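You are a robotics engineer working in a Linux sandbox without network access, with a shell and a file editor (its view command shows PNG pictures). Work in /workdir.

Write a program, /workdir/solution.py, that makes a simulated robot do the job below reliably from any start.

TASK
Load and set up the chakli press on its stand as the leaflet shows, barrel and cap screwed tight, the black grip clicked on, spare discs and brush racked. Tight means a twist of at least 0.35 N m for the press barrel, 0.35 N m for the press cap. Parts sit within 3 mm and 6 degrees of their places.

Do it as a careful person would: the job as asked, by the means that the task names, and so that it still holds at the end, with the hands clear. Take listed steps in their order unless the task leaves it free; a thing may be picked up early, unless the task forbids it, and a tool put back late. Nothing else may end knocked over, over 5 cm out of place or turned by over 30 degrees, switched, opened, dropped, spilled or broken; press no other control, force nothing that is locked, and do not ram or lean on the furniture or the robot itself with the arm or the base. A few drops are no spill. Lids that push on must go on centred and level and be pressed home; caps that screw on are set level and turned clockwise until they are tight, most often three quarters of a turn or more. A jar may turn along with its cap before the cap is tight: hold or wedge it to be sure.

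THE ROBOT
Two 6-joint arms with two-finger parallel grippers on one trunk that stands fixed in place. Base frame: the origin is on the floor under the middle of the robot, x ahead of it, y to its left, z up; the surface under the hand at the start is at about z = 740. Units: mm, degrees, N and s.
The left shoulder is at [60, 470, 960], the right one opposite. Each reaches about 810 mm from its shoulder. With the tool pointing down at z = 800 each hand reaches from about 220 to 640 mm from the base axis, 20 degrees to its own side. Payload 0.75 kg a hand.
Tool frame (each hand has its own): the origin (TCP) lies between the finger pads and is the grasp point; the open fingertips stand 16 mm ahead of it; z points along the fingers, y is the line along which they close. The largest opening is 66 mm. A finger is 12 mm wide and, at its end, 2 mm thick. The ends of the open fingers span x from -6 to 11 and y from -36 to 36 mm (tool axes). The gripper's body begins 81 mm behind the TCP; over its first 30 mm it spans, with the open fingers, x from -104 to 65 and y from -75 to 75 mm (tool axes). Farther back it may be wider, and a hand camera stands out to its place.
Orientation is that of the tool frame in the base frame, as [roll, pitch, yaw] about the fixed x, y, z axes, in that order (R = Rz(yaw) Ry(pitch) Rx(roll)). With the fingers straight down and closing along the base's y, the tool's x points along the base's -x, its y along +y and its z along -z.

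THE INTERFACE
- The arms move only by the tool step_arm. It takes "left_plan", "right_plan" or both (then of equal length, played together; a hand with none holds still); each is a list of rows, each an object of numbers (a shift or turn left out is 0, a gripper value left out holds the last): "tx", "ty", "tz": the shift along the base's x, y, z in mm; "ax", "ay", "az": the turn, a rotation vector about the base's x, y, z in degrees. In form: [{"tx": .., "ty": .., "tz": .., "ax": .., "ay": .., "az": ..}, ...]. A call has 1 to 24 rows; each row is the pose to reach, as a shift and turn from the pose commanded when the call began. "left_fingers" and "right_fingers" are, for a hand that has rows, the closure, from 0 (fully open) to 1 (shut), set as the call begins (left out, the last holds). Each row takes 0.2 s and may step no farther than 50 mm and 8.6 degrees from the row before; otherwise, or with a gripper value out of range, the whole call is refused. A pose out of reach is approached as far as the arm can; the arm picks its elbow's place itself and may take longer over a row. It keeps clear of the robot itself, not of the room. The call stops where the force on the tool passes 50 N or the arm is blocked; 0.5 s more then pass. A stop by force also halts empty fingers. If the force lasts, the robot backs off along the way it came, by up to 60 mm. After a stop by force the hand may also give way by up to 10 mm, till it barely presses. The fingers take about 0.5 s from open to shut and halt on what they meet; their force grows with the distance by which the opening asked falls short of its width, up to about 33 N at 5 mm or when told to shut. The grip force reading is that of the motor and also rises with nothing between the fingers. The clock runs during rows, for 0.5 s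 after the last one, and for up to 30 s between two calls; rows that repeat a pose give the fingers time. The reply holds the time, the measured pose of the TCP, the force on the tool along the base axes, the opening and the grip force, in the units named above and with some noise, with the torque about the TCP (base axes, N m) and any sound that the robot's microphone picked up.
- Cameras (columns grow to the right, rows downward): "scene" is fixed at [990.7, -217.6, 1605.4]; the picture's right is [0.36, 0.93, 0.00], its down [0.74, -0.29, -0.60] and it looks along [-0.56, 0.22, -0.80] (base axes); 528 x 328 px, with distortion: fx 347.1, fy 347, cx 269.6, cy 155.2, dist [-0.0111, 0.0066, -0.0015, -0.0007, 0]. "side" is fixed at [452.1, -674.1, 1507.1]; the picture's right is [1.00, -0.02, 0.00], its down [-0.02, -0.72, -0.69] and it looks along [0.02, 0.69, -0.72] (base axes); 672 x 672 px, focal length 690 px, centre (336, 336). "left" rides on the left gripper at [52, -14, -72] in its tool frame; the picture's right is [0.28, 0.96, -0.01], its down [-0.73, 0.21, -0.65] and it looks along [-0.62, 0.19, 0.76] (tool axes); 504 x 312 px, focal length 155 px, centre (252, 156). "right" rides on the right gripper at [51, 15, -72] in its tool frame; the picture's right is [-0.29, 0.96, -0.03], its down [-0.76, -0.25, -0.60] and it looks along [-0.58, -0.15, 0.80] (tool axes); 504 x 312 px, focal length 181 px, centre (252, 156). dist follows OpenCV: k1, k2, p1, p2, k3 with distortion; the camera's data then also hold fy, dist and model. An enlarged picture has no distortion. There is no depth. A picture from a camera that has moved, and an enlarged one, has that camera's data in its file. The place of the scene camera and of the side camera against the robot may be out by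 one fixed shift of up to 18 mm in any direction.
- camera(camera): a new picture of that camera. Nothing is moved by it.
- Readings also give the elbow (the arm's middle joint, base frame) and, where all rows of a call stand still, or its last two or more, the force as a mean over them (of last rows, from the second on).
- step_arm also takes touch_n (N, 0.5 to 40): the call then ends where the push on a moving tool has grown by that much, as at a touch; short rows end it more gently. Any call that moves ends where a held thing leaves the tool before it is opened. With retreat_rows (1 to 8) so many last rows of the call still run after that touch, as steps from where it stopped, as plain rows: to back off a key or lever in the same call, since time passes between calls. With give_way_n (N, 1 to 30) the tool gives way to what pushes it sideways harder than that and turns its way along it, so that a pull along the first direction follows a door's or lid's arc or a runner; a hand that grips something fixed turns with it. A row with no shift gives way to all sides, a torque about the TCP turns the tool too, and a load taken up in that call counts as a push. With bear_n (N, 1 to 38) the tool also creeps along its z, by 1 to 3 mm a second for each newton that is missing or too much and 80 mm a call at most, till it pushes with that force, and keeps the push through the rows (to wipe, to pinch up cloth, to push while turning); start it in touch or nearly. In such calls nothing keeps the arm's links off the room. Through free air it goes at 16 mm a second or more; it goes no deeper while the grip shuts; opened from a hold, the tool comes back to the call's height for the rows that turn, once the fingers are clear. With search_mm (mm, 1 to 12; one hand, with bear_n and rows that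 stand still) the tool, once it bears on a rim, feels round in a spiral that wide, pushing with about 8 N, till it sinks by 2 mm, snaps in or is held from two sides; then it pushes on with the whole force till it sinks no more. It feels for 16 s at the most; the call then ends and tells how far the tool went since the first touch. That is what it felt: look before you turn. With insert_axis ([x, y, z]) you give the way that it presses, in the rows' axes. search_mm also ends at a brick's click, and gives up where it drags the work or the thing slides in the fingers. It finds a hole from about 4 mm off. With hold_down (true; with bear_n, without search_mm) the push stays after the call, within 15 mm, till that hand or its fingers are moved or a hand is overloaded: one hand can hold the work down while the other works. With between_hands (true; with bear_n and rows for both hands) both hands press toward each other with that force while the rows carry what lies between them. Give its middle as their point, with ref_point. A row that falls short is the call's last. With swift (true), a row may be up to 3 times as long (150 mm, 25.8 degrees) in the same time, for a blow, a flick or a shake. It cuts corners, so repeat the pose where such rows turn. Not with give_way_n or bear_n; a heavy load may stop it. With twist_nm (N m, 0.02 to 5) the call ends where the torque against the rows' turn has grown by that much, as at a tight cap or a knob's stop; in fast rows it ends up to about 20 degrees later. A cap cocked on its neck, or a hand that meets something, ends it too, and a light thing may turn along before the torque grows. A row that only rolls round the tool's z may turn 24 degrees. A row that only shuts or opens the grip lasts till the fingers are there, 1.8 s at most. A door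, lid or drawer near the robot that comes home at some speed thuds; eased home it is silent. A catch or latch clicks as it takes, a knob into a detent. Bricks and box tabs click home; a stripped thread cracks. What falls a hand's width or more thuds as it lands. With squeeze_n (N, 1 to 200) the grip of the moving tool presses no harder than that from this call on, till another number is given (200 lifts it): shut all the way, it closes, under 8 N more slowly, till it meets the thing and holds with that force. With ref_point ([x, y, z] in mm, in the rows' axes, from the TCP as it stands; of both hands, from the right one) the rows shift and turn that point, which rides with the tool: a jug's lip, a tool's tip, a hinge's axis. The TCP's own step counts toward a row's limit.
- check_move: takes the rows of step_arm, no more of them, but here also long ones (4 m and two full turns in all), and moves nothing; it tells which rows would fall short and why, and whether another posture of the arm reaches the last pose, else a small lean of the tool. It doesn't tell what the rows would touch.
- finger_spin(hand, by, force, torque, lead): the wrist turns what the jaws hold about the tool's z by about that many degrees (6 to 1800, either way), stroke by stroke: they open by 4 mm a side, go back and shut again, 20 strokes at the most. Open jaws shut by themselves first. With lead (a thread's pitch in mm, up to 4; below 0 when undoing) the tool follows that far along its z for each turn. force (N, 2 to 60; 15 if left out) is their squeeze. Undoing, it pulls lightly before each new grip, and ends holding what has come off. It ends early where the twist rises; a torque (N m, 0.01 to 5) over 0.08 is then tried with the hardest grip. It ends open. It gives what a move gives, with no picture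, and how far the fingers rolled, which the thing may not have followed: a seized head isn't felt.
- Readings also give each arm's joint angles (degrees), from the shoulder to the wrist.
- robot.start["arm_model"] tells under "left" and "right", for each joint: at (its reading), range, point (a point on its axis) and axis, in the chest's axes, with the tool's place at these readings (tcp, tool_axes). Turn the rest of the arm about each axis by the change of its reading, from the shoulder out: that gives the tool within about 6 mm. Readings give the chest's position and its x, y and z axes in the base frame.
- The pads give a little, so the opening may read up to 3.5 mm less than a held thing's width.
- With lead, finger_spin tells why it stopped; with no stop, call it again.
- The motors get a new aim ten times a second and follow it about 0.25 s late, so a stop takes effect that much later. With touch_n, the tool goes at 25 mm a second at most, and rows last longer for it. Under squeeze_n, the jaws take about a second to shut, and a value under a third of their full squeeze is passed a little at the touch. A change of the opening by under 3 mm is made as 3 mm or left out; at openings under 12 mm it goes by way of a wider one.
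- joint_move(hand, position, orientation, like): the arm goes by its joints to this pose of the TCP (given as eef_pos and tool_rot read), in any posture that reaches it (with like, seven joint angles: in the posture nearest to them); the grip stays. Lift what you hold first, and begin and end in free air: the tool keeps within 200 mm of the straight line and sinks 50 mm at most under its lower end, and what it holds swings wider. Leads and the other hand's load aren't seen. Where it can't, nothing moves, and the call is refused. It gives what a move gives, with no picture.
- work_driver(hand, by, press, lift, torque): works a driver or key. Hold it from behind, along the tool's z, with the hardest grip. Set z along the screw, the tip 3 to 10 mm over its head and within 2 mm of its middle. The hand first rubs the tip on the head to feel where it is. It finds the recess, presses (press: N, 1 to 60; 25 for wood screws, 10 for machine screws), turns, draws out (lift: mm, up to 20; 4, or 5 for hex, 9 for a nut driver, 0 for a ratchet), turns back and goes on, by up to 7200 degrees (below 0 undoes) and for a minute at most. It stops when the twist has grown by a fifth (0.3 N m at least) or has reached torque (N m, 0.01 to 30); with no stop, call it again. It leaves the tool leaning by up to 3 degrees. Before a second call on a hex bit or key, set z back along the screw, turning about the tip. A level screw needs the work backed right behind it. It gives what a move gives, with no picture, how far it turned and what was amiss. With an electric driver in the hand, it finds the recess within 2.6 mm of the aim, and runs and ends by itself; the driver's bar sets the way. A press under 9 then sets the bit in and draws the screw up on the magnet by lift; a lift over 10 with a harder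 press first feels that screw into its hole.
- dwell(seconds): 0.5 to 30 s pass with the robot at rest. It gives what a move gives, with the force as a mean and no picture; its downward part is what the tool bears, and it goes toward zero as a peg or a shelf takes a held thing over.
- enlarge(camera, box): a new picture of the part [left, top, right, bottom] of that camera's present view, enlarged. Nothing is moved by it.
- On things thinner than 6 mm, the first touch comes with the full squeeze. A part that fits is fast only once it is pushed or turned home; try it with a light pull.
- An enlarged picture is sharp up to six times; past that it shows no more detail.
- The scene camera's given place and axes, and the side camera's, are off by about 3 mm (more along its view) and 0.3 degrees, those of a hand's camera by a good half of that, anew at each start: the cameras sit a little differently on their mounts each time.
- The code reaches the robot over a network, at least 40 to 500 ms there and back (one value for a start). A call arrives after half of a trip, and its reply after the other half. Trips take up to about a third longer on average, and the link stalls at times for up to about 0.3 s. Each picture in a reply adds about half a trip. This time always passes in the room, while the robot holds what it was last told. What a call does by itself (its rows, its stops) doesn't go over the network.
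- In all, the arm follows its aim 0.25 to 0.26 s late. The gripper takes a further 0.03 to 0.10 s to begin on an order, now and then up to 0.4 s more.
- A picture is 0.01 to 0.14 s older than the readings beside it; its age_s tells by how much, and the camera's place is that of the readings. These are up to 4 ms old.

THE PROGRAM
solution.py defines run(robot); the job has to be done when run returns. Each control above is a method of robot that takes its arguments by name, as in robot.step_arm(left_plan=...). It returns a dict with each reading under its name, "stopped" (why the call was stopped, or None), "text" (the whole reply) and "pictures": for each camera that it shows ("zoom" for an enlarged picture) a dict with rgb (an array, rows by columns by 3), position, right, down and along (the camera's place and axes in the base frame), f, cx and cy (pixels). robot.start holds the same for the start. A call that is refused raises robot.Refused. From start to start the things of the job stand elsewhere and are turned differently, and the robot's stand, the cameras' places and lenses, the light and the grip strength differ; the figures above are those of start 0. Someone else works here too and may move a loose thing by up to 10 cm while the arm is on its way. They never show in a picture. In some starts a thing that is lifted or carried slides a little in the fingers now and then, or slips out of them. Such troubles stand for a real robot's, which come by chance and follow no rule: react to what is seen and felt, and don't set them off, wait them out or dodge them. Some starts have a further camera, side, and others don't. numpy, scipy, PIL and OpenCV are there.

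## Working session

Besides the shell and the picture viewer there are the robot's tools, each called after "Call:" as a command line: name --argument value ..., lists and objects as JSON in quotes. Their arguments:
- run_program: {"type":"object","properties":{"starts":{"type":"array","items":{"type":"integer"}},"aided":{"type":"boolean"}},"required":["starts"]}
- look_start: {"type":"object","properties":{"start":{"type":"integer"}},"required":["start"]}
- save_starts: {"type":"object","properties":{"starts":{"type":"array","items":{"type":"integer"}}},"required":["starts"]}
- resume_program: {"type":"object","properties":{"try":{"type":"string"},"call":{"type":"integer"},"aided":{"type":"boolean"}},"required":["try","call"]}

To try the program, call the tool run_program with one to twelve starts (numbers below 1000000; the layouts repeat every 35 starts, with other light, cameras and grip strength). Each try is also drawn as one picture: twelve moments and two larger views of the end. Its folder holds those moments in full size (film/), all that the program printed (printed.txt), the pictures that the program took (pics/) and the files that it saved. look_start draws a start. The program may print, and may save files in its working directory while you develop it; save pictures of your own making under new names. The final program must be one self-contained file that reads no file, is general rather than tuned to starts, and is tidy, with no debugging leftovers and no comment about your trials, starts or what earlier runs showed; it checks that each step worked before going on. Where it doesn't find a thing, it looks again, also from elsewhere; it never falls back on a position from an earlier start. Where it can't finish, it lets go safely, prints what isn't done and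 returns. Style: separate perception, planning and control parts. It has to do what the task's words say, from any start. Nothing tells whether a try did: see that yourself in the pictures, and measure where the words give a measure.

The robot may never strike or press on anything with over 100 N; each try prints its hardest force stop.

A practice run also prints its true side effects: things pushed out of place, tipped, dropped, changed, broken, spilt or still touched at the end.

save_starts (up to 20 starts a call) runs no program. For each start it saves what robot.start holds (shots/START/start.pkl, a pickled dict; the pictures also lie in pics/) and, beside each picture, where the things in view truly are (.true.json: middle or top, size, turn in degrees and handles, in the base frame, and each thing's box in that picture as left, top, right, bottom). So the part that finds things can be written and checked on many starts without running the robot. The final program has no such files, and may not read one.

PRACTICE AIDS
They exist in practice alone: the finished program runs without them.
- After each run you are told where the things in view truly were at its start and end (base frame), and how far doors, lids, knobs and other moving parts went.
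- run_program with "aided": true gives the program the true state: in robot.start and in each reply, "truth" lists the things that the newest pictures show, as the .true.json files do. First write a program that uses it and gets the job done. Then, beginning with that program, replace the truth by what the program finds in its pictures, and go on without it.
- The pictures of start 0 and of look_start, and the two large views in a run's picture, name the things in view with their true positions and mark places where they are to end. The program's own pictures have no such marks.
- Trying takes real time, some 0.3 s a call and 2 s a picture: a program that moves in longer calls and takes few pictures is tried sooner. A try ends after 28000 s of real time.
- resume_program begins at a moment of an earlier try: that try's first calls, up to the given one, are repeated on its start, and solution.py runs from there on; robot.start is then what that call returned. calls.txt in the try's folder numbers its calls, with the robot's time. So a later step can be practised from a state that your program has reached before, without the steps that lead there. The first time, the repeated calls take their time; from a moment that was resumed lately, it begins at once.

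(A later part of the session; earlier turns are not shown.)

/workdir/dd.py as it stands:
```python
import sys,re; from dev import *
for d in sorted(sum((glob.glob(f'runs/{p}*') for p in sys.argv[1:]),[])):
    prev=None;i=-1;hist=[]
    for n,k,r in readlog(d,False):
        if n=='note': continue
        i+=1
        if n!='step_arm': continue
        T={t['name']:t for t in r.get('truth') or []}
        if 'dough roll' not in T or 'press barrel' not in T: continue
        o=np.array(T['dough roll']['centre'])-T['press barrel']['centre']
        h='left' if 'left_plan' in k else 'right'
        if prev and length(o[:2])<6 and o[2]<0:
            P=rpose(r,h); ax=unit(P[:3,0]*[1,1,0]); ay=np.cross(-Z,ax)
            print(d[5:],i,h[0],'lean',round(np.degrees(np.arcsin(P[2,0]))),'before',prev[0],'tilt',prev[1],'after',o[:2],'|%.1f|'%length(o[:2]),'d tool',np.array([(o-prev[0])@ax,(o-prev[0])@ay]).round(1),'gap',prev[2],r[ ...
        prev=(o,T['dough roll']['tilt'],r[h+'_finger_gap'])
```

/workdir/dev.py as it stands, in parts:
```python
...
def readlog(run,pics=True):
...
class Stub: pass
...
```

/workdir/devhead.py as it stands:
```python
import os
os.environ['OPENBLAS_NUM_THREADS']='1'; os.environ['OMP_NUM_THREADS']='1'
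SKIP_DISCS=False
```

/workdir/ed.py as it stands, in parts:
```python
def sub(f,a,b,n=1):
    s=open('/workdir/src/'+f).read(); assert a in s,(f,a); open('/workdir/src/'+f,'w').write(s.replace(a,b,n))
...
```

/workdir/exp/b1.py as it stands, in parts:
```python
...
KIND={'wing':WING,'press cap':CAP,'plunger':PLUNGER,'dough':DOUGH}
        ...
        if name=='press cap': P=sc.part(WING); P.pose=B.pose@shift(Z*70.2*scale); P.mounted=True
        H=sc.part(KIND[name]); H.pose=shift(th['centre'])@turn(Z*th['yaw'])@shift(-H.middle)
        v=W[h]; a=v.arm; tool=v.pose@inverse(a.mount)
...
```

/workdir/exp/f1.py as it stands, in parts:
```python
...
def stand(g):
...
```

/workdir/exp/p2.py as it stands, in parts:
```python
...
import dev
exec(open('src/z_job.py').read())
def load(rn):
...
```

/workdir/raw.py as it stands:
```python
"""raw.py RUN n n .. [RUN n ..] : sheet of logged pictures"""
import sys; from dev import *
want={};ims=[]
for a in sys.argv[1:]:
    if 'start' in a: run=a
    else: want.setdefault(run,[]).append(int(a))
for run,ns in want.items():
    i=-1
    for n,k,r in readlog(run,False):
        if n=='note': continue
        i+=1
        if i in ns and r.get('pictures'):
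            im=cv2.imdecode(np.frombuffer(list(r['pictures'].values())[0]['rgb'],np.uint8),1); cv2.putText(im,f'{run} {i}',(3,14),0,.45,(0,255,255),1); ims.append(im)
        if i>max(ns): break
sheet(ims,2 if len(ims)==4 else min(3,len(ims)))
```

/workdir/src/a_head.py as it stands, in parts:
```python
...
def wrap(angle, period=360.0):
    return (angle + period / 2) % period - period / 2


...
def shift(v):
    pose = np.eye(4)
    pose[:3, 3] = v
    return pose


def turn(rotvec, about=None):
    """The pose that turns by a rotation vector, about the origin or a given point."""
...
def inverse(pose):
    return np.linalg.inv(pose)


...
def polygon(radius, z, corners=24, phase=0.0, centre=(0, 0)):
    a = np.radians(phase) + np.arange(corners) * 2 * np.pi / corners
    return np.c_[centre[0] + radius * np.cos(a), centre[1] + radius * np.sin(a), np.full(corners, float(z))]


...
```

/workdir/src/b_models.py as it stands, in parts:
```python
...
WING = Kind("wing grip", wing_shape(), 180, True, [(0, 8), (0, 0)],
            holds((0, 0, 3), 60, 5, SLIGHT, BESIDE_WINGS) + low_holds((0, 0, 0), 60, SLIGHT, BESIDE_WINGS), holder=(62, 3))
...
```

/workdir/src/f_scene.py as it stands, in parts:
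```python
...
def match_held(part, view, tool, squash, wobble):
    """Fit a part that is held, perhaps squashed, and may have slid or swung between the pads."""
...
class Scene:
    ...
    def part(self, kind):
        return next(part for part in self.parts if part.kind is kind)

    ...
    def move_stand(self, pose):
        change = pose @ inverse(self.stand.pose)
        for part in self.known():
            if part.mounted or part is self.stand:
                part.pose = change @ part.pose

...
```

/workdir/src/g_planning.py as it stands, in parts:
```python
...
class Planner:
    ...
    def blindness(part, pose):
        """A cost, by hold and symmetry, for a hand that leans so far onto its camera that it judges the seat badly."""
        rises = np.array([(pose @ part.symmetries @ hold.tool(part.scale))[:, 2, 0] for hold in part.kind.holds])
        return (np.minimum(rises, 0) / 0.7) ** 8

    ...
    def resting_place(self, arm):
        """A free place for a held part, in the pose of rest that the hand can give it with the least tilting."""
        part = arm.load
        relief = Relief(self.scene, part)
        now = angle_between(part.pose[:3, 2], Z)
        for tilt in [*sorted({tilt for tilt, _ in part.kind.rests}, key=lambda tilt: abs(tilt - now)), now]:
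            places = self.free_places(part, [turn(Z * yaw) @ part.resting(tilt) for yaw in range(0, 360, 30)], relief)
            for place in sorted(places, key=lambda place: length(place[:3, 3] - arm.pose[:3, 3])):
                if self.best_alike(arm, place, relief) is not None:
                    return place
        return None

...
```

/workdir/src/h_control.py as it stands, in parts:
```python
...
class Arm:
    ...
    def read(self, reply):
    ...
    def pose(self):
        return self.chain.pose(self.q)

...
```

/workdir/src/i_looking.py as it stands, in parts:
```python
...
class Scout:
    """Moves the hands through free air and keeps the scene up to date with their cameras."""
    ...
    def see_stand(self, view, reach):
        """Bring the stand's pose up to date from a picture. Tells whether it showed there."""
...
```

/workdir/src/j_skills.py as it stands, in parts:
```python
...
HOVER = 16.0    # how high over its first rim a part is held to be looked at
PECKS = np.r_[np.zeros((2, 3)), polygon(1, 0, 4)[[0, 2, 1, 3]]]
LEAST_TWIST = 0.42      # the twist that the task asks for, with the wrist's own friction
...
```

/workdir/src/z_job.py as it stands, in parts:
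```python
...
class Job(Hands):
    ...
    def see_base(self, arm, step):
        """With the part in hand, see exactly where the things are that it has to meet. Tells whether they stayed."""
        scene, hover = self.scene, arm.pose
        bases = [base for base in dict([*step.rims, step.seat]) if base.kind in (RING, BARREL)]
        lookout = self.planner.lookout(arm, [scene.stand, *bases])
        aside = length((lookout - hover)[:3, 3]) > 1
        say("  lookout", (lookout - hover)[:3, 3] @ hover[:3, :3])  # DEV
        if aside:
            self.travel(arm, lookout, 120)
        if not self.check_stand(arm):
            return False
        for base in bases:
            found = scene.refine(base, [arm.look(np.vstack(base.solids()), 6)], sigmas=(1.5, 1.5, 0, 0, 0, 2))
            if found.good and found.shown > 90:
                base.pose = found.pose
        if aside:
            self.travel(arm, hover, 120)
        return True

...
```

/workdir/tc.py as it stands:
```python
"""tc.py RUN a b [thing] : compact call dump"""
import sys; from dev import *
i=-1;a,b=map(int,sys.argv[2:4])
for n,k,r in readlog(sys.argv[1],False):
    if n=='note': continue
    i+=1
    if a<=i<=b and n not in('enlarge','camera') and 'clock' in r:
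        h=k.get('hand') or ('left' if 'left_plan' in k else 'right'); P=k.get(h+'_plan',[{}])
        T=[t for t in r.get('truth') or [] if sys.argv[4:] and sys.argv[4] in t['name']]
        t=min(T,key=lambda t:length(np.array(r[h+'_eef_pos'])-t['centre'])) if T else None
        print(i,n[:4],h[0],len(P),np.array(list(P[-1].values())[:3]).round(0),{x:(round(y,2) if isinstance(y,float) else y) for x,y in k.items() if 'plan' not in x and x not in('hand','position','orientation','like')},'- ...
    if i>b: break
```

```bash
cd /workdir && python - <<'EOF'
s=open('exp/b1.py').read()
a=s.index("        H=sc.part(KIND"); b=s.index("        ax=unit")
s=s[:a]+'''        s=Stub(); s.scene=sc; v=W[h]; a=v.arm; tool=v.pose@inverse(a.mount)
        t0=[t for t in N['start']['truth'] if t['name']==ts['name']][0]
        off=(N['cal'][0][1][:3,3]-t0['centre'])*[1,1,0]; sc.move_stand(shift(off)@sc.stand.pose@turn(Z*wrap(2*(y0-t0['yaw']))/2))
        H=sc.part(KIND[name]); base={n:list(W[n].blockers) for n in (st,b)}
        for it in range(2):
            H.pose=shift(B.centre-tb['centre']+th['centre'])@turn(Z*th['yaw'])@shift(-H.middle)
            for _ in range(2):
                f=match_held(H,v,tool,min(1,(v.gap+1)/(36*scale)) if name=='dough' else 1,0 if name=='dough' else 1.5); H.pose=f.pose
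            rel=inverse(v.pose)@H.pose; eh=H.centre-th['centre']; H.pose=None
            for n in (st,b): W[n].blockers=base[n]+[(H.shape,rel,1.0)]
            if it==0: Scout.see_stand(s,W[st],8)
'''+s[b:]
open('exp/b1.py','w').write(s)
EOF
python exp/b1.py 038_start15; ls runs | grep -E '^03[15678]' | xargs -P2 -n4 python exp/b1.py > /tmp/b1.txt 2>/tmp/b1.err; wc -l /tmp/b1.txt; tail -3 /tmp/b1.err
cat > exp/b1s.py <<'EOF'
import json,numpy as np
np.set_printoptions(precision=2,suppress=True,linewidth=170)
R=[json.loads(l) for l in open('/tmp/b1.txt')]
for name in ('dough','plunger','wing','press cap'):
    for lo,hi in ((-90,-20),(-20,20),(20,91)):
        X=np.array([r[5] for r in R if r[2]==name and lo<=r[3]<hi])
        if len(X): print(name,(lo,hi),len(X),'\n   mean x',X[:,:,0].mean(0),'y',X[:,:,1].mean(0),'z',X[:,:,2].mean(0),'\n   rms xy',np.sqrt((X[:,:,:2]**2).sum(2).mean(0)),'max',np.sqrt((X[:,:,:2]**2).sum(2).max(0)),'sd z',X[:,:,2].std(0))
EOF
python exp/b1s.py
```

```text
["038_start15", 479, "dough", 30, 0.73, [[-0.64, 0.84, -0.42, 0.65], [-0.63, 0.85, -0.47, 0.65], [-0.65, 0.87, -0.57, 0.65], [-0.89, 0.78, -0.58, 0.67], [-0.24, 1.05, -0.42, 0.0]]]
["038_start15", 574, "plunger", 80, 0.67, [[-2.41, 1.77, 0.7, 0.65], [-2.31, 1.69, 0.58, 0.66], [-2.04, 1.62, 0.28, 0.65], [-1.95, 1.52, 0.22, 0.67], [-1.86, 0.77, 0.7, 0.0]]]
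["038_start15", 615, "wing", -32, 0.55, [[2.36, -1.2, 0.8, 0.67], [0.66, -0.9, -0.06, 0.69], [-0.06, -0.77, -0.41, 0.69], [0.11, -0.78, -0.18, 0.7], [-0.5, -1.14, 0.8, 0.0]]]
["038_start15", 646, "wing", -44, 0.49, [[2.26, -0.45, 1.04, 0.64], [-0.4, 0.05, 0.12, 0.72], [-0.75, 0.11, 0.03, 0.72], [-0.67, 0.16, 0.1, 0.73], [-1.14, -0.52, 1.04, 0.0]]]
["038_start15", 679, "wing", -53, 0.58, [[2.51, -0.05, 0.68, 0.66], [2.23, -0.07, 0.49, 0.66], [2.21, -0.07, 0.47, 0.66], [2.21, -0.01, 0.48, 0.67], [1.47, -0.37, 0.68, 0.0]]]
160 /tmp/b1.txt
dough (-90, -20) 4 
   mean x [ 0.67  0.24 -0.03  0.08 -0.13] y [0.14 0.23 0.3  0.26 0.55] z [ 0.52  0.2  -0.01  0.19  0.52] 
   rms xy [1.01 0.76 0.71 0.72 1.17] max [1.32 1.04 1.19 1.15 1.58] sd z [0.55 0.45 0.37 0.41 0.55]
dough (-20, 20) 22 
   mean x [ 0.1   0.   -0.17 -0.04 -0.31] y [0.05 0.07 0.1  0.08 0.27] z [ 0.03 -0.12 -0.38 -0.28  0.03] 
   rms xy [0.71 0.67 0.69 0.65 0.99] max [1.62 1.44 1.33 1.31 1.77] sd z [0.51 0.49 0.49 0.48 0.51]
dough (20, 91) 13 
   mean x [0.11 0.11 0.1  0.03 0.32] y [0.07 0.07 0.08 0.11 0.05] z [ 0.32  0.27 -0.04  0.13  0.32] 
   rms xy [0.6  0.6  0.58 0.63 0.82] max [1.06 1.06 1.09 1.18 1.38] sd z [0.76 0.71 0.64 0.76 0.76]
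plunger (-90, -20) 17 
   mean x [-0.67 -0.82 -1.01 -0.92 -0.87] y [0.08 0.11 0.14 0.12 0.37] z [2.12 1.98 1.91 1.97 2.12] 
   rms xy [2.32 2.23 2.22 2.16 1.69] max [7.19 7.17 7.59 7.56 4.72] sd z [4.52 4.65 5.04 5.11 4.52]
plunger (-20, 20) 17 
   mean x [ 0.43  0.26 -0.03  0.2  -0.21] y [0.   0.04 0.09 0.03 0.29] z [ 0.21 -0.04 -0.46 -0.34  0.21] 
   rms xy [1.54 1.45 1.38 1.42 1.66] max [5.84 5.5  5.01 5.36 5.62] sd z [0.86 0.8  0.72 0.68 0.86]
plunger (20, 91) 5 
   mean x [-0.6  -0.61 -0.63 -0.79 -0.55] y [ 0.17  0.15  0.14  0.1  -0.13] z [0.65 0.66 0.68 0.82 0.65] 
   rms xy [1.45 1.4  1.34 1.3  1.45] max [2.99 2.86 2.6  2.47 2.15] sd z [0.94 0.92 0.93 0.91 0.94]
wing (-90, -20) 9 
   mean x [1.46 1.   0.91 1.04 0.73] y [ 0.14  0.24  0.28  0.23 -0.11] z [0.57 0.38 0.36 0.47 0.57] 
   rms xy [2.29 2.02 2.01 2.   1.96] max [3.1  3.08 3.12 3.21 3.05] sd z [0.8  0.79 0.8  0.73 0.8 ]
wing (-20, 20) 32 
   mean x [ 0.27  0.2  -0.01  0.09 -0.23] y [0.14 0.15 0.23 0.13 0.22] z [ 0.64  0.48 -0.    0.17  0.64] 
   rms xy [0.93 0.94 1.01 0.95 1.17] max [2.08 2.4  3.03 2.76 2.73] sd z [0.95 0.97 1.08 1.05 0.95]
wing (20, 91) 8 
   mean x [-0.11 -0.12 -0.13 -0.23  0.15] y [-0.46 -0.45 -0.44 -0.5  -0.31] z [-0.22 -0.29 -0.5  -0.41 -0.22] 
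   rms xy [1.07 1.06 1.04 1.07 0.98] max [1.77 1.76 1.72 1.72 1.5 ] sd z [4.94 4.93 4.95 4.98 4.94]
press cap (-90, -20) 8 
   mean x [0.44 0.4  0.31 0.47 0.07] y [0.13 0.16 0.2  0.11 0.48] z [0.82 0.77 0.6  0.88 0.82] 
   rms xy [0.96 0.93 0.98 0.94 1.02] max [1.85 1.81 1.79 1.7  2.15] sd z [0.69 0.82 1.1  0.86 0.69]
press cap (-20, 20) 21 
   mean x [0.08 0.1  0.2  0.13 0.23] y [ 0.01 -0.    0.04  0.11  0.28] z [0.72 0.83 1.1  1.04 0.72] 
   rms xy [1.04 1.05 1.09 1.11 1.14] max [2.39 2.4  2.47 2.54 2.48] sd z [0.52 0.5  0.83 0.83 0.52]
press cap (20, 91) 4 
   mean x [-0.06 -0.08 -0.13 -0.14  0.21] y [ 0.03  0.02  0.   -0.03 -0.08] z [1.44 1.5  1.75 1.76 1.44] 
   rms xy [0.42 0.41 0.41 0.42 0.75] max [0.74 0.73 0.73 0.73 0.97] sd z [0.9  0.93 1.14 1.14 0.9 ]
```

```bash
cd /workdir && python - <<'EOF'
import json,numpy as np
R=[json.loads(l) for l in open('/tmp/b1.txt')]
for r in sorted(R):
    if (r[2]=='wing' and r[3]<-20) or np.hypot(*r[5][1][:2])>1.9: print(r[:5],r[5][0],r[5][1])
EOF
python pk.py wing 035 036 037 038; grep -n "WING\b\|def wing\|WING =" -A8 src/b_models.py | head -60
```

```text
['031_start35', 668, 'wing', -43, 0.65] [2.65, 0.8, 1.03, 0.7] [2.9, 0.9, 1.15, 0.7]
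['031_start39', 574, 'plunger', -24, 0.33] [-7.19, -0.26, 5.83, 0.11] [-7.16, -0.29, 5.99, 0.11]
['031_start39', 591, 'plunger', -25, 0.29] [-3.36, -0.49, 16.68, 0.28] [-3.19, -0.56, 16.91, 0.28]
['031_start39', 608, 'plunger', -26, 0.28] [-3.68, -0.53, 10.3, 0.28] [-3.63, -0.55, 10.41, 0.29]
['031_start58', 709, 'wing', -24, 0.56] [2.0, 0.45, 1.51, 0.75] [1.99, 0.45, 1.5, 0.75]
['031_start58', 731, 'wing', -25, 0.52] [2.87, 1.18, 1.27, 0.78] [2.85, 1.18, 1.26, 0.78]
['031_start58', 753, 'wing', -25, 0.49] [0.26, 0.36, 0.26, 0.77] [0.39, 0.38, 0.35, 0.77]
['031_start58', 773, 'wing', -25, 0.49] [0.52, 0.91, -0.27, 0.75] [0.62, 0.93, -0.2, 0.75]
['031_start58', 819, 'wing', -15, 0.53] [-1.96, -0.71, -1.29, 0.67] [-2.31, -0.65, -1.72, 0.7]
['035_start31', 582, 'wing', -24, 0.54] [-2.31, -0.75, -1.19, 0.71] [-2.28, -0.73, -1.16, 0.71]
['038_start15', 574, 'plunger', 80, 0.67] [-2.41, 1.77, 0.7, 0.65] [-2.31, 1.69, 0.58, 0.66]
['038_start15', 615, 'wing', -32, 0.55] [2.36, -1.2, 0.8, 0.67] [0.66, -0.9, -0.06, 0.69]
['038_start15', 646, 'wing', -44, 0.49] [2.26, -0.45, 1.04, 0.64] [-0.4, 0.05, 0.12, 0.72]
['038_start15', 679, 'wing', -53, 0.58] [2.51, -0.05, 0.68, 0.66] [2.23, -0.07, 0.49, 0.66]
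['038_start22', 444, 'plunger', -16, 0.43] [5.83, 0.36, 3.0, 0.63] [5.49, 0.4, 2.59, 0.63]
['038_start22', 568, 'press cap', -15, 0.68] [2.2, 0.93, 1.48, 0.62] [2.21, 0.93, 1.52, 0.62]
035_start102 4.13 l z 3. lean -7 pecks 1 [0. 0.] 1
035_start11 2.69 l z 3. lean 26 pecks 1 [0. 1.] 1
035_start29 3.75 l z 3. lean 38 pecks 1 [-1.  0.] 7
035_start30 1.1 l z 3. lean 8 pecks 1 [-1.  0.] 0
035_start31 4.7 l z 3. lean -25 pecks 1 [-1.  1.] 1
035_start34 4.13 l z 3. lean -16 pecks 1 [0. 0.] 0
035_start39 4.63 l z 3. lean 43 pecks 1 [1. 0.] 1
035_start71 3.95 l z 3. lean 19 pecks 1 [0. 1.] 1
035_start88 2.96 l z 3. lean 1 pecks 1 [0. 0.] 0
035_start95 7.04 l z 3. lean 15 pecks 1 [0. 0.] 1
036_start33 3.6 l z 3. lean -10 pecks 1 [1. 0.] 1
037_start12 5.47 l z 1.52 lean -16 pecks 1 [1. 0.] 0
037_start33 3.63 l z 3. lean 10 pecks 1 [1. 1.] 2
038_start0 5.4 l z 3. lean 33 pecks 1 [-1.  0.] 2
038_start10 3.55 l z 3. lean 12 pecks 1 [1. 1.] 1
038_start13 3.19 l z 3. lean -14 pecks 1 [ 1. -1.] 1
038_start15 5.27 l z 3. lean -33 pecks 18 [ 2. -1.] 1
038_start17 3.59 l z 3. lean 8 pecks 1 [1. 2.] 1
038_start2 3.48 l z 3. lean 8 pecks 1 [1. 1.] 1
038_start21 1.62 l z 3. lean 18 pecks 1 [ 1. -1.] 0
038_start22 6.16 l z 1.52 lean -16 pecks 1 [-1.  0.] 1
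038_start23 5.05 l z 3. lean 32 pecks 1 [ 0. -1.] 1
038_start28 8.61 l z 2.74 lean 28 pecks 1 [0. 1.] 2
038_start5 3.72 l z 3. lean -8 pecks 1 [0. 0.] 3
038_start8 4.9 l z 3. lean 17 pecks 1 [0. 1.] 1
62:def wing_shape():
63-    shape = Shape().lathe([(30, 0.7), (30, 5.3)], 24.8).circle(24.8, 0.7).circle(24.8, 5.3)
64-    for side in (1, -1):
65-        low, high = (rectangle(side * 28.8, side * 61.3, -8.3, 8.3, z) for z in (0.7, 5.3))
66-        for corners in (low, high):
67-            for a, b in zip(corners, corners[1:]):
68-                shape.line(a, b)
69-        shape.solids.append((Hull(low, high), None))
70-    return shape
--
185:WING = Kind("wing grip", wing_shape(), 180, True, [(0, 8), (0, 0)],
186-            holds((0, 0, 3), 60, 5, SLIGHT, BESIDE_WINGS) + low_holds((0, 0, 0), 60, SLIGHT, BESIDE_WINGS), holder=(62, 3))
187-CAP = Kind("cap", cap_shape(), 0, False, [(0, 0), (90, 0)],
188-           holds((0, 0, 10), 56, 6, SLIGHT) + holds((0, 0, 10), 56, 4, ALL_ROUND, cost=4))
189-GRIP = Kind("black grip", grip_shape(), 0, False, [(0, 0), (81, 0)],
190-            holds((0, 0, 16), 42, 8, SLIGHT) + holds((0, 0, 16), 42, 6, ALL_ROUND, cost=4))
191-BRUSH = Kind("brush", brush_shape(), 0, False, [(0, 0), (88, 0)],
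192-             holds((0, 0, 72), 14, 8, SLIGHT) + holds((0, 0, 42), 9.8, 3, STEEP), holder=(32, 21), ragged=0.1)
193-
```

```bash
cd /workdir && cat > e.py <<'EOF'
from ed import *
sub('z_job.py','sigmas=(1.5, 1.5, 0, 0, 0, 2))','sigmas=(1.5, 1.5, 0.6, 0, 0, 2))')
sub('g_planning.py','return (np.minimum(rises, 0) / 0.7) ** 8','return (np.minimum(rises, 0) / (0.45 if part.kind is WING else 0.7)) ** 8')
sub('j_skills.py','PECKS = np.r_[np.zeros((2, 3)), polygon(1, 0, 4)[[0, 2, 1, 3]]]','PECKS = np.array([0 * X, 0 * X, 1.4 * X, -1.4 * X, Y, -Y])   # round a rim; widest along the camera\'s view')
sub('g_planning.py','key=lambda tilt: abs(tilt - now)), now]:','key=lambda tilt: abs(tilt - now)), now, now + 25]:')
EOF
python e.py; ./lg 038_start13 195 222 | cut -c1-160; python tc.py 038_start13 200 220 brush | cut -c1-220; cat mv.py; ls runs/038_start13 runs/038_start13/film
```

```text
204 found star disc [317.64 -325.3 747.0] [-0. -0. 1.] 0.8 12.32
208 see star disc 0.78 582 [-0. 0.0 -0.3] [-0.2 -0.2 -0.0]
208 SITS star disc [-2.92 -296.8 -14.0] [-40.8 -254.2 -13.] 0.0
208 STEP star disc 3.0 right [0. 0. 1.2] [0. 0. -1.] False [-29. 20. 132. 0. 28. -4.]
210 see star disc 0.86 292 [-0.0 0.0 0.0] [0.1 0.0 -0.0]
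212 see star disc 0.86 288 [-0.1 0.0 -0.0] [0.1 0.2 0.0]
212 see star disc 0.87 580 [0.0 -0. 0.0] [0. -0.0 -0.0]
213 settle [0.26 0.4 0.1 -0.1 -0.0 0.0]
215 closed star disc gap 42.0 of 43.41 [-0.3 0.0 -1.2 0.0 0.0 -0.5]
218 held star disc 0.84 240 42.0 [0.0 -0.0 0.4] [-0.0 -0.0 0.6]
218 lookout [0. 0. 0.]
219 see stand 0.88 [201] [-0.4 -0.3 0.1 0.0]
220 see ring 0.83 277 [-0.6 -0.5 0.] [0. -0. -0.0]
220 INJECT cock [-4.93 0.4 4.]
221 settle [0.75 0.4 0.6 -0.1 0.1 -0.2]
201 step r 6 [ 64. -69.   0.] {} -> [366.2, -342.8, 1000.8] F [-5.2, -2.1, -2.2] gap 63.4 0.1  ([446.0, -344.0, 785.0], -29.0, 0)
203 step r 6 [-78. -66.  -2.] {} -> [293.4, -407.5, 1000.3] F [5.3, 1.1, 1.1] gap 63.4 0.1  ([446.0, -344.0, 785.0], -29.0, 0)
205 step r 7 [  28.   75. -116.] {} -> [319.8, -335.2, 887.7] F [1.3, 0.5, 3.3] gap 63.4 0.0  ([446.0, -344.0, 785.0], -29.0, 0)
207 step r 14 [-41. -18.  -6.] {} -> [278.1, -353.2, 879.4] F [5.1, 3.0, -1.0] gap 63.4 0.0  ([446.0, -344.0, 785.0], -29.0, 0)
209 step r 15 [ 41.  34. -40.] {} -> [316.9, -321.5, 839.2] F [-5.3, -2.6, 0.5] gap 63.4 0.0  ([446.0, -344.0, 785.0], -29.0, 0)
211 step r 6 [ -3.  -4. -48.] {} -> [318.7, -322.5, 794.6] F [1.3, 0.9, 3.6] gap 63.4 0.1  ([446.0, -344.0, 785.0], -29.0, 0)
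213 step r 7 [  0.  -1. -23.] {} -> [318.7, -323.1, 771.3] F [1.0, 0.0, 2.3] gap 63.4 0.0  ([446.0, -344.0, 785.0], -29.0, 0)
214 step r 7 [  1.  -2. -11.] {} -> [319.0, -323.7, 760.9] F [-0.6, -0.7, 12.5] gap 63.4 0.0  ([446.0, -344.0, 785.0], -29.0, 0)
215 step r 4 [0. 0. 0.] {'right_fingers': 1.0, 'squeeze_n': 200} -> [318.5, -321.0, 760.9] F [-1.0, 1.1, 14.2] gap 42.0 32.6  ([463.0, -377.0, 750.0], 24.0, 88)
216 step r 4 [ 5.  8. 42.] {} -> [317.7, -320.8, 793.0] F [-0.5, -0.2, -6.0] gap 42.0 32.6  ([463.0, -377.0, 750.0], 24.0, 88)
217 step r 16 [ 34. 251.   5.] {} -> [357.9, -68.6, 803.9] F [-0.9, -1.9, 1.9] gap 42.0 33.9  ([463.0, -377.0, 750.0], 24.0, 88)
"""mv.py RUN.. : things that moved while no hand was near"""
import sys; from dev import *
for run in sys.argv[1:]:
    i=-1;last={};out=[];H0=None
    for n,k,r in readlog(run,False):
        if n=='note': continue
        i+=1
        if 'left_eef_pos' not in r: continue
        H=np.array([r['left_eef_pos'],r['right_eef_pos']]); H0=H if H0 is None else H0; cnt={}
        for t in r.get('truth') or []:
            if 'centre' not in t: continue
            cnt[t['name']]=cnt.get(t['name'],0)+1
            v=np.r_[t['centre'],t['yaw'],t['tilt']]; nm=t['name']+str(cnt[t['name']])
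            if nm in last:
                d=wrap(v-last[nm]); d[:3]=(v-last[nm])[:3]
                far=min(np.linalg.norm(H-v[:3],axis=1).min(),np.linalg.norm(H0-last[nm][:3],axis=1).min())
                if (length(d[:3])>4 or (abs(d[3])>10 and v[4]>30) or abs(d[4])>10) and far>75 and 'stand' not in nm: out.append(f'{i}:{nm[-12:]}{d.astype(int)} far{far:.0f}{" close" if any("fingers" in x for x in k) else ""}')
            last[nm]=v
        H0=H
    if out: print(os.path.basename(run),*out[:3],flush=True)
runs/038_start13:
calls.txt
film
film.png
log.pkl
log.txt
ov
pics
printed.txt
solution.py

runs/038_start13/film:
00_0s.png
01_46s.png
02_89s.png
03_136s.png
04_219s.png
05_311s.png
06_481s.png
07_668s.png
08_872s.png
09_1020s.png
10_1194s.png
11_1349s.png
```

```bash
cd /workdir && cat > ta.py <<'EOF'
"""ta.py RUN a b : all true changes"""
import sys; from dev import *
i=-1;a,b=map(int,sys.argv[2:4]);last={}
for n,k,r in readlog(sys.argv[1],False):
    if n=='note': continue
    i+=1
    if i>b: break
    cnt={}
    for t in r.get('truth') or []:
        if 'centre' not in t: continue
        cnt[t['name']]=cnt.get(t['name'],0)+1; nm=t['name']+str(cnt[t['name']]); v=(*t['centre'],t['yaw'],t['tilt'])
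        if i>=a and (last.get(nm)!=v or (i==a and len(sys.argv)>4)): print(i,nm,last.get(nm),'->',v,t['size'])
        last[nm]=v
EOF
python ta.py 038_start13 212 217 all; python raw.py 038_start13 208 210 212 218; python mv.py 038_start13
```

```text
212 press stand1 (358.0, -40.0, 755.0, -7.0, 0) -> (358.0, -40.0, 755.0, -7.0, 0) [193.0, 145.0, 44.0]
212 steel press disc1 (320.0, -444.0, 766.0, 86.0, 90) -> (320.0, -444.0, 766.0, 86.0, 90) [43.0, 43.0, 2.0]
212 steel press disc2 (368.0, -440.0, 766.0, 92.0, 90) -> (368.0, -440.0, 766.0, 92.0, 90) [43.0, 43.0, 2.0]
212 steel press disc3 (397.0, -439.0, 766.0, 92.0, 90) -> (397.0, -439.0, 766.0, 92.0, 90) [43.0, 43.0, 2.0]
212 steel press disc4 (426.0, -439.0, 766.0, 92.0, 90) -> (426.0, -439.0, 766.0, 92.0, 90) [43.0, 43.0, 2.0]
212 steel press disc5 (455.0, -438.0, 766.0, 92.0, 90) -> (455.0, -438.0, 766.0, 92.0, 90) [43.0, 43.0, 2.0]
212 steel press disc6 (484.0, -437.0, 766.0, 92.0, 90) -> (484.0, -437.0, 766.0, 92.0, 90) [43.0, 43.0, 2.0]
212 six sided press ring1 (355.0, -69.0, 760.0, -127.0, 0) -> (355.0, -69.0, 760.0, -127.0, 0) [56.0, 65.0, 17.0]
212 brass star disc1 (315.0, -322.0, 745.0, 116.0, 0) -> (315.0, -322.0, 745.0, 116.0, 0) [43.0, 43.0, 2.0]
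212 dough roll1 (326.0, 71.0, 773.0, -159.0, 0) -> (326.0, 71.0, 773.0, -159.0, 0) [35.0, 35.0, 56.0]
212 press plunger1 (349.0, 310.0, 788.0, -141.0, 0) -> (349.0, 310.0, 788.0, -141.0, 0) [38.0, 38.0, 85.0]
212 steel wing grip1 (317.0, 200.0, 756.0, 92.0, 0) -> (317.0, 200.0, 756.0, 92.0, 0) [120.0, 58.0, 6.0]
212 blue disc brush1 (446.0, -344.0, 785.0, -29.0, 0) -> (446.0, -344.0, 785.0, -29.0, 0) [14.0, 14.0, 82.0]
212 press barrel1 (511.0, 187.0, 771.0, -89.0, 86) -> (511.0, 187.0, 771.0, -89.0, 86) [54.0, 54.0, 85.0]
212 press cap1 (418.0, 111.0, 759.0, 21.0, 0) -> (418.0, 111.0, 759.0, 21.0, 0) [54.0, 54.0, 27.0]
212 black palm grip1 (374.0, -340.0, 757.0, -88.0, 0) -> (374.0, -340.0, 757.0, -88.0, 0) [41.0, 41.0, 26.0]
215 steel press disc1 (320.0, -444.0, 766.0, 86.0, 90) -> (299.0, -447.0, 745.0, 70.0, 0) [43.0, 43.0, 2.0]
215 steel press disc2 (368.0, -440.0, 766.0, 92.0, 90) -> (374.0, -450.0, 766.0, 91.0, 96) [43.0, 43.0, 2.0]
215 steel press disc3 (397.0, -439.0, 766.0, 92.0, 90) -> (403.0, -447.0, 766.0, 92.0, 95) [43.0, 43.0, 2.0]
215 steel press disc4 (426.0, -439.0, 766.0, 92.0, 90) -> (432.0, -449.0, 766.0, 91.0, 96) [43.0, 43.0, 2.0]
215 steel press disc5 (455.0, -438.0, 766.0, 92.0, 90) -> (461.0, -446.0, 766.0, 92.0, 96) [43.0, 43.0, 2.0]
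215 steel press disc6 (484.0, -437.0, 766.0, 92.0, 90) -> (490.0, -446.0, 766.0, 92.0, 96) [43.0, 43.0, 2.0]
215 brass star disc1 (315.0, -322.0, 745.0, 116.0, 0) -> (314.0, -319.0, 745.0, 116.0, 0) [43.0, 43.0, 2.0]
215 blue disc brush1 (446.0, -344.0, 785.0, -29.0, 0) -> (463.0, -377.0, 750.0, 24.0, 88) [14.0, 14.0, 82.0]
215 black palm grip1 (374.0, -340.0, 757.0, -88.0, 0) -> (379.0, -346.0, 757.0, -88.0, 0) [41.0, 41.0, 26.0]
216 steel press disc2 (374.0, -450.0, 766.0, 91.0, 96) -> (374.0, -450.0, 766.0, 91.0, 95) [43.0, 43.0, 2.0]
216 steel press disc4 (432.0, -449.0, 766.0, 91.0, 96) -> (432.0, -449.0, 766.0, 91.0, 95) [43.0, 43.0, 2.0]
216 steel press disc5 (461.0, -446.0, 766.0, 92.0, 96) -> (461.0, -446.0, 766.0, 92.0, 95) [43.0, 43.0, 2.0]
216 steel press disc6 (490.0, -446.0, 766.0, 92.0, 96) -> (490.0, -446.0, 766.0, 92.0, 95) [43.0, 43.0, 2.0]
216 brass star disc1 (314.0, -319.0, 745.0, 116.0, 0) -> (314.0, -320.0, 777.0, 116.0, 0) [43.0, 43.0, 2.0]
217 brass star disc1 (314.0, -320.0, 777.0, 116.0, 0) -> (355.0, -69.0, 787.0, 142.0, 1) [43.0, 43.0, 2.0]
038_start13 215: press disc1[-21  -3 -21 -16 -90] far120 close 215: press disc2[  6 -10   0  -1   6] far126 close 215: press disc3[ 6 -8  0  0  5] far139 close
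```

View /workdir/v/a.jpg

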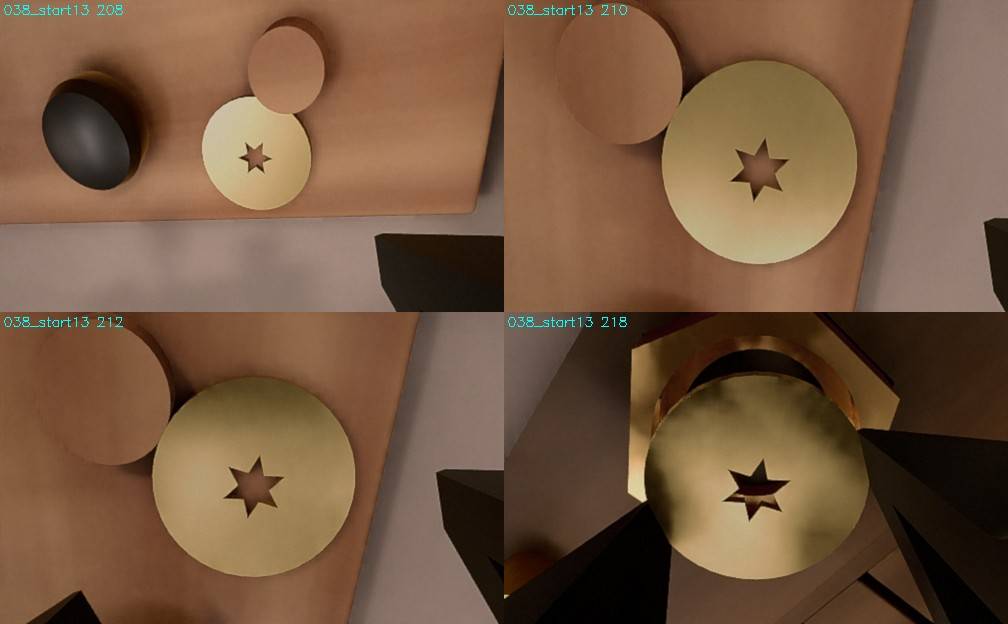

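```bash
cd /workdir && python dd.py 028 030 031 035 036 037 038 | cut -c1-170; grep -n "DOUGH =" -A3 src/b_models.py; grep -n "^def holds" -B22 -A32 src/b_models.py; cat exp/drop.py | head -40
```

```text
028_start0 550 l lean 27 before [-1.  1. 34.] tilt 1 after [-1. -1.] |1.4| d tool [1.9 0.6] gap 31.1 33.9 size 36.0
028_start11 488 r lean -9 before [ 0.  0. 35.] tilt 0 after [-1.  0.] |1.0| d tool [0.6 0.8] gap 29.6 32.7 size 35.0
028_start14 497 l lean 3 before [-1.  2. 30.] tilt 0 after [-1.  1.] |1.4| d tool [-0.9  0.5] gap 30.7 31.1 size 35.0
028_start18 719 l lean 0 before [-1.  0. 33.] tilt 1 after [0. 1.] |1.0| d tool [-0.8  1.1] gap 33.1 34.5 size 37.0
028_start19 515 l lean 21 before [ 0.  0. 34.] tilt 0 after [1. 0.] |1.0| d tool [ 0.2 -1. ] gap 33.5 35.9 size 37.0
028_start20 758 l lean 1 before [-2.  2. 33.] tilt 1 after [-2.  2.] |2.8| d tool [0. 0.] gap 32.8 34.1 size 37.0
028_start21 665 l lean 0 before [ 0.  0. 32.] tilt 0 after [0. 0.] |0.0| d tool [0. 0.] gap 29.4 31.0 size 35.0
028_start6 465 l lean -3 before [ 0.  0. 31.] tilt 0 after [0. 0.] |0.0| d tool [0. 0.] gap 30.4 34.5 size 36.0
030_start13 548 r lean -18 before [ 0.  0. 34.] tilt 1 after [0. 0.] |0.0| d tool [0. 0.] gap 29.6 35.7 size 35.0
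030_start14 513 l lean -2 before [ 0.  1. 37.] tilt 0 after [0. 1.] |1.0| d tool [0. 0.] gap 30.6 36.6 size 35.0
030_start17 486 l lean 50 before [ 1.  0. 37.] tilt 179 after [1. 0.] |1.0| d tool [0. 0.] gap 31.3 37.3 size 36.0
030_start20 512 l lean 0 before [ 0.  0. 36.] tilt 0 after [0. 1.] |1.0| d tool [0.9 0.5] gap 31.4 34.4 size 37.0
030_start22 462 l lean 35 before [ 0.  1. 29.] tilt 1 after [0. 1.] |1.0| d tool [0. 0.] gap 28.8 34.8 size 34.0
030_start23 544 l lean -26 before [ 0.  0. 36.] tilt 0 after [0. 0.] |0.0| d tool [0. 0.] gap 31.7 37.8 size 37.0
030_start5 513 l lean 0 before [ 0.  0. 35.] tilt 0 after [ 0. -1.] |1.0| d tool [-0.7  0.7] gap 30.8 33.9 size 36.0
030_start7 468 l lean 18 before [ 0.  0. 34.] tilt 1 after [0. 0.] |0.0| d tool [0. 0.] gap 30.2 35.3 size 34.0
030_start8 517 l lean -21 before [ 0. -1. 37.] tilt 0 after [ 1. -1.] |1.4| d tool [-0.2  1. ] gap 31.7 35.0 size 37.0
031_start24 533 l lean 22 before [ 0. -1. 36.] tilt 0 after [ 0. -1.] |1.0| d tool [0. 0.] gap 30.0 35.2 size 34.0
031_start26 531 l lean 1 before [ 0.  0. 35.] tilt 0 after [0. 0.] |0.0| d tool [0. 0.] gap 31.6 37.6 size 37.0
031_start27 511 l lean 1 before [ 1.  0. 33.] tilt 0 after [1. 0.] |1.0| d tool [0. 0.] gap 28.7 34.6 size 34.0
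031_start28 593 l lean 28 before [ 0.  1. 36.] tilt 1 after [-1.  2.] |2.2| d tool [-1.  1.] gap 30.7 35.6 size 35.0
031_start35 578 l lean 26 before [ 0.  1. 33.] tilt 2 after [-2.  1.] |2.2| d tool [-0.6  1.9] gap 31.5 37.4 size 36.0
031_start39 490 l lean -19 before [ 0.  0. 37.] tilt 0 after [0. 0.] |0.0| d tool [0. 0.] gap 29.1 35.1 size 35.0
031_start40 527 l lean 0 before [ 1.  0. 36.] tilt 0 after [1. 0.] |1.0| d tool [0. 0.] gap 30.7 33.7 size 36.0
031_start50 574 l lean 30 before [ 0.  0. 39.] tilt 1 after [-2. -2.] |2.8| d tool [-0.4  2.8] gap 32.9 37.8 size 37.0
031_start58 598 l lean -26 before [ 0. -1. 37.] tilt 0 after [ 0. -1.] |1.0| d tool [0. 0.] gap 31.5 37.4 size 37.0
031_start60 564 l lean -18 before [ 1.  0. 36.] tilt 0 after [ 0. -3.] |3.0| d tool [-2.2 -2.2] gap 31.1 35.0 size 37.0
031_start67 653 l lean -9 before [ 0. -1. 38.] tilt 0 after [ 0. -1.] |1.0| d tool [0. 0.] gap 32.5 35.5 size 38.0
035_start102 548 l lean -8 before [ 0. -1. 39.] tilt 0 after [ 1. -2.] |2.2| d tool [-0.9  1.1] gap 33.9 39.0 size 38.0
035_start11 505 r lean -8 before [ 0.  1. 37.] tilt 0 after [0. 1.] |1.0| d tool [0. 0.] gap 30.0 35.7 size 35.0
035_start29 491 l lean 21 before [ 0.  0. 34.] tilt 0 after [0. 0.] |0.0| d tool [0. 0.] gap 29.2 35.3 size 34.0
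035_start30 607 l lean 9 before [ 0.  0. 35.] tilt 0 after [0. 0.] |0.0| d tool [0. 0.] gap 29.1 34.1 size 33.0
035_start31 488 r lean -18 before [-1.  1. 39.] tilt 0 after [-1.  1.] |1.4| d tool [0. 0.] gap 31.9 35.8 size 37.0
035_start34 504 l lean -20 before [ 0.  1. 39.] tilt 0 after [0. 0.] |0.0| d tool [-0.7 -0.7] gap 31.5 34.9 size 37.0
035_start39 497 l lean -18 before [ 0.  0. 37.] tilt 1 after [ 0. -1.] |1.0| d tool [-0.7 -0.7] gap 29.3 35.3 size 35.0
035_start71 504 l lean -22 before [ 0.  0. 37.] tilt 0 after [0. 0.] |0.0| d tool [0. 0.] gap 31.6 35.6 size 37.0
035_start88 589 l lean 1 before [ 0.  0. 36.] tilt 0 after [0. 0.] |0.0| d tool [0. 0.] gap 31.9 35.1 size 37.0
035_start95 675 l lean -28 before [ 1.  0. 37.] tilt 0 after [1. 0.] |1.0| d tool [0. 0.] gap 30.8 33.9 size 37.0
036_start2 463 l lean -9 before [ 0.  0. 37.] tilt 0 after [0. 1.] |1.0| d tool [0.8 0.5] gap 30.2 36.2 size 35.0
036_start22 316 l lean 36 before [ 0.  0. 35.] tilt 0 after [0. 0.] |0.0| d tool [0. 0.] gap 29.2 35.2 size 34.0
036_start33 455 l lean 12 before [ 0.  1. 35.] tilt 1 after [0. 0.] |0.0| d tool [1.  0.1] gap 30.7 33.8 size 36.0
037_start12 491 l lean -10 before [ 0.  0. 36.] tilt 0 after [0. 0.] |0.0| d tool [0. 0.] gap 29.6 35.5 size 35.0
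037_start22 319 l lean 37 before [ 0.  0. 35.] tilt 0 after [ 0. -1.] |1.0| d tool [0. 1.] gap 28.8 34.8 size 34.0
037_start33 398 l lean 12 before [ 0.  1. 35.] tilt 1 after [-1.  1.] |1.4| d tool [-0.1  1. ] gap 30.7 34.7 size 36.0
038_start0 457 l lean 29 before [ 0.  0. 35.] tilt 0 after [ 0. -2.] |2.0| d tool [1.3 1.5] gap 33.2 37.1 size 36.0
038_start10 439 l lean 0 before [ 0.  0. 33.] tilt 0 after [-1.  1.] |1.4| d tool [ 1.4 -0.3] gap 29.2 32.2 size 35.0
038_start13 447 l lean -30 before [ 1. -1. 36.] tilt 180 after [ 1. -1.] |1.4| d tool [0. 0.] gap 31.3 35.3 size 35.0
038_start15 488 l lean 30 before [ 0.  1. 37.] tilt 0 after [0. 0.] |0.0| d tool [0.6 0.8] gap 33.2 38.4 size 37.0
038_start17 409 l lean 50 before [ 0. -1. 36.] tilt 180 after [ 0. -1.] |1.0| d tool [0. 0.] gap 30.8 37.0 size 36.0
038_start2 430 l lean -9 before [ 1. -1. 36.] tilt 0 after [-2. -2.] |2.8| d tool [ 0.8 -3.1] gap 31.2 36.2 size 35.0
038_start21 453 l lean 1 before [ 0.  0. 34.] tilt 0 after [-1.  0.] |1.0| d tool [ 0.6 -0.8] gap 30.7 35.6 size 35.0
038_start22 365 l lean 32 before [ 0.  0. 33.] tilt 1 after [0. 1.] |1.0| d tool [-0. -1.] gap 28.8 34.4 size 34.0
038_start23 526 l lean 46 before [ 0.  1. 36.] tilt 0 after [0. 1.] |1.0| d tool [0. 0.] gap 31.4 38.1 size 37.0
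038_start28 515 l lean 33 before [ 0.  0. 36.] tilt 0 after [0. 0.] |0.0| d tool [0. 0.] gap 30.9 36.0 size 35.0
038_start5 421 l lean -1 before [ 0. -1. 35.] tilt 0 after [ 0. -1.] |1.0| d tool [0. 0.] gap 30.8 33.9 size 36.0
038_start8 424 l lean -39 before [ 1.  0. 36.] tilt 179 after [ 3. -2.] |3.6| d tool [-2.2 -1.8] gap 32.4 38.4 size 37.0
182:DOUGH = Kind("dough", dough_shape(), 0, True, [(0, 0), (90, 0)], holds((0, 0, 48), 36, 6, WIDE), soft=True)
183-PLUNGER = Kind("plunger", plunger_shape(), 0, False, [(0, 0), (102, 0)],
184-               holds((0, 0, 62), ROD_WIDTH, 9, SLIGHT) + holds((0, 0, 42), ROD_WIDTH, 5, STEEP))
185-WING = Kind("wing grip", wing_shape(), 180, True, [(0, 8), (0, 0)],
107-@dataclass
108-class Hold:
109-    """A way to take a part: a spot between the pads, the line along which they close, and the way that they point."""
110-    spot: np.ndarray
111-    across: np.ndarray
112-    toward: np.ndarray
113-    width: float
114-    depth: float    # how far the fingertips reach past the spot
115-    cost: float
116-    inside: bool = False        # whether the fingers spread inside a hollow
117-    grounded: bool = False      # whether the fingertips have to touch what lies under the spot
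118-
119-    @property
120-    def flat(self):
121-        """Whether it takes a thin part by its faces, which then lie true on the pads but may slide along them."""
122-        return self.width < 6
123-
124-    def tool(self, scale):
125-        """The tool's pose in the part's frame."""
126-        return frame(self.spot * scale, self.across, self.toward) @ shift([-4, 0, self.depth - TIP])
127-
128-
129:def holds(spot, width, depth, leans, acrosses=(Y,), toward=-Z, cost=0.0, **manner):
130-    """Holds at one spot, leaning either way about the line along which the fingers close."""
131-    return [Hold(np.array(spot, float), across, carry(turn(across * lean), toward), width, depth,
132-                 cost + (lean / 50) ** 2, **manner)
133-            for across in acrosses for lean in sorted({*leans, *(-a for a in leans)})]
134-
135-
136-def low_holds(spot, width, leans, acrosses=(Y,)):
137-    """Holds for a thin part that lies flat, with the lowest corners of the fingertips at a spot of its underside."""
138-    return [replace(hold, spot=hold.spot + Z * 0.2 + 4.8 * unit(Z - hold.toward[2] * hold.toward))
139-            for hold in holds(spot, width, 0, leans, acrosses, cost=4, grounded=True)]
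140-
141-
142-def level(*headings):
143-    return [turn(Z * a)[:3, 0] for a in headings]
144-
145-
146-def in_pocket(leans, cost=0.0):
147-    """Holds for the stand, with the fingers spread in its pocket."""
148-    return holds([*POCKET[:2], 0], 53.8, 6.5, leans, level(*range(30, 360, 60)), cost=cost, inside=True, grounded=True)
149-
150-
151-@dataclass(eq=False)
152-class Kind:
153-    name: str
154-    shape: Shape
155-    period: int         # the least turn about its axis that leaves it the same; 0 if it is round
156-    reversible: bool
157-    rests: list         # how it may lie: (tilt of its axis, height of what it lies on)
158-    holds: list
159-    soft: bool = False
160-    holder: tuple = (0, 0)      # radius and height of the room taken by what it is first found on
161-    ragged: float = 0.0         # the share of its outline that is too rough to match in a close picture
def run(robot):
    def tell(r):
        T={t['name']:t for t in r['truth']}
        print([a-b for a,b in zip(T['dough roll']['centre'],T['press barrel']['centre'])],T['dough roll']['tilt'],r['left_finger_gap'],r['left_eef_pos'],r['left_tool_rot'])
    a=1.5
    tell(robot.step_arm(left_plan=[{'ax':.79*a,'ay':-.61*a}]*3,ref_point=[8,-3,-26]))
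    tell(robot.step_arm(left_plan=[{'tx':0}]*3,left_fingers=0.3))
```

```bash
cd /workdir && cat build.py && head -20 exp/slip.py && grep -n "^WIDE\|^SLIGHT\|^STEEP\|^ALL_ROUND\|WIDE,\|WIDE =" src/b_models.py && git -C /workdir status 2>&1 | head -2; grep -n "0.6, 0, 0, 2\|0.45 if part.kind is WING\|1.4 \* X\|now + 25" src/*.py | cut -c1-120
```

```text
"""build.py [exp/eN.py | final]"""
import sys,glob,re
a=sys.argv[1] if len(sys.argv)>1 else ''
src=''.join(open(f).read() for f in sorted(glob.glob('/workdir/src/[a-z]_*.py')))
if a=='final': out=''.join(l for l in src.splitlines(True) if not l.rstrip().endswith('# DEV'))
else: out=open('/workdir/devhead.py').read()+src+('\n'+open(a).read() if a else '')+open('/workdir/devtail.py').read()
compile(out,'solution.py','exec'); open('/workdir/solution.py','w').write(out); print(len(out.splitlines()),'lines')
SKIP_DISCS=True
_S={'rng':None,'left':None,'done':set()}
_take,_send,_hang,_work=Hands.take,Arm.send,Hands.hang,Job.work
def work(self):
    _S['rng']=np.random.default_rng(int(abs(self.arms[0].measured.sum())*1e4)); _work(self)
def take(self,move):
    ok=_take(self,move); p=move.part; r=_S['rng']; _S['left']=None
    if ok and not p.mounted and p.kind is not STAND and p.name not in _S['done']:
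        _S['done'].add(p.name)
        if r.random()<P_SLIP.get(p.name,0.5): _S['left']=int(r.integers(3,17))
    return ok
def send(self,commands,**o):
    k=_S['left']
    if k is None or not self.load or o: return _send(self,commands,**o)
    if len(commands)<k:
        _S['left']-=len(commands); return _send(self,commands,**o)
    _S['left']=None
    _send(self,commands[:k]); say('INJECT',self.load.name,(self.pose@inverse(self.grasp))[:3,3])
    self.set_gap(self.gap+7,squeeze_n=200); self.set_gap(0,rows=4)
    raise Mishap('injected slip')
16:WIDEST = 66.0
164:SLIGHT, WIDE, STEEP = (0, 8, 16, 24, 32, 40), range(0, 91, 10), range(50, 91, 10)
165:ALL_ROUND = range(52, 173, 12)      # the leans for a part that has fallen over
bash: line 719: git: command not found
src/g_planning.py:122:        return (np.minimum(rises, 0) / (0.45 if part.kind is WING else 0.7)) ** 8
src/g_planning.py:231:        for tilt in [*sorted({tilt for tilt, _ in part.kind.rests}, key=lambda tilt: abs(tilt - no
src/j_skills.py:6:PECKS = np.array([0 * X, 0 * X, 1.4 * X, -1.4 * X, Y, -Y])   # round a rim; widest along the camera's 
src/z_job.py:176:            found = scene.refine(base, [arm.look(np.vstack(base.solids()), 6)], sigmas=(1.5, 1.5, 0.6, 
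```

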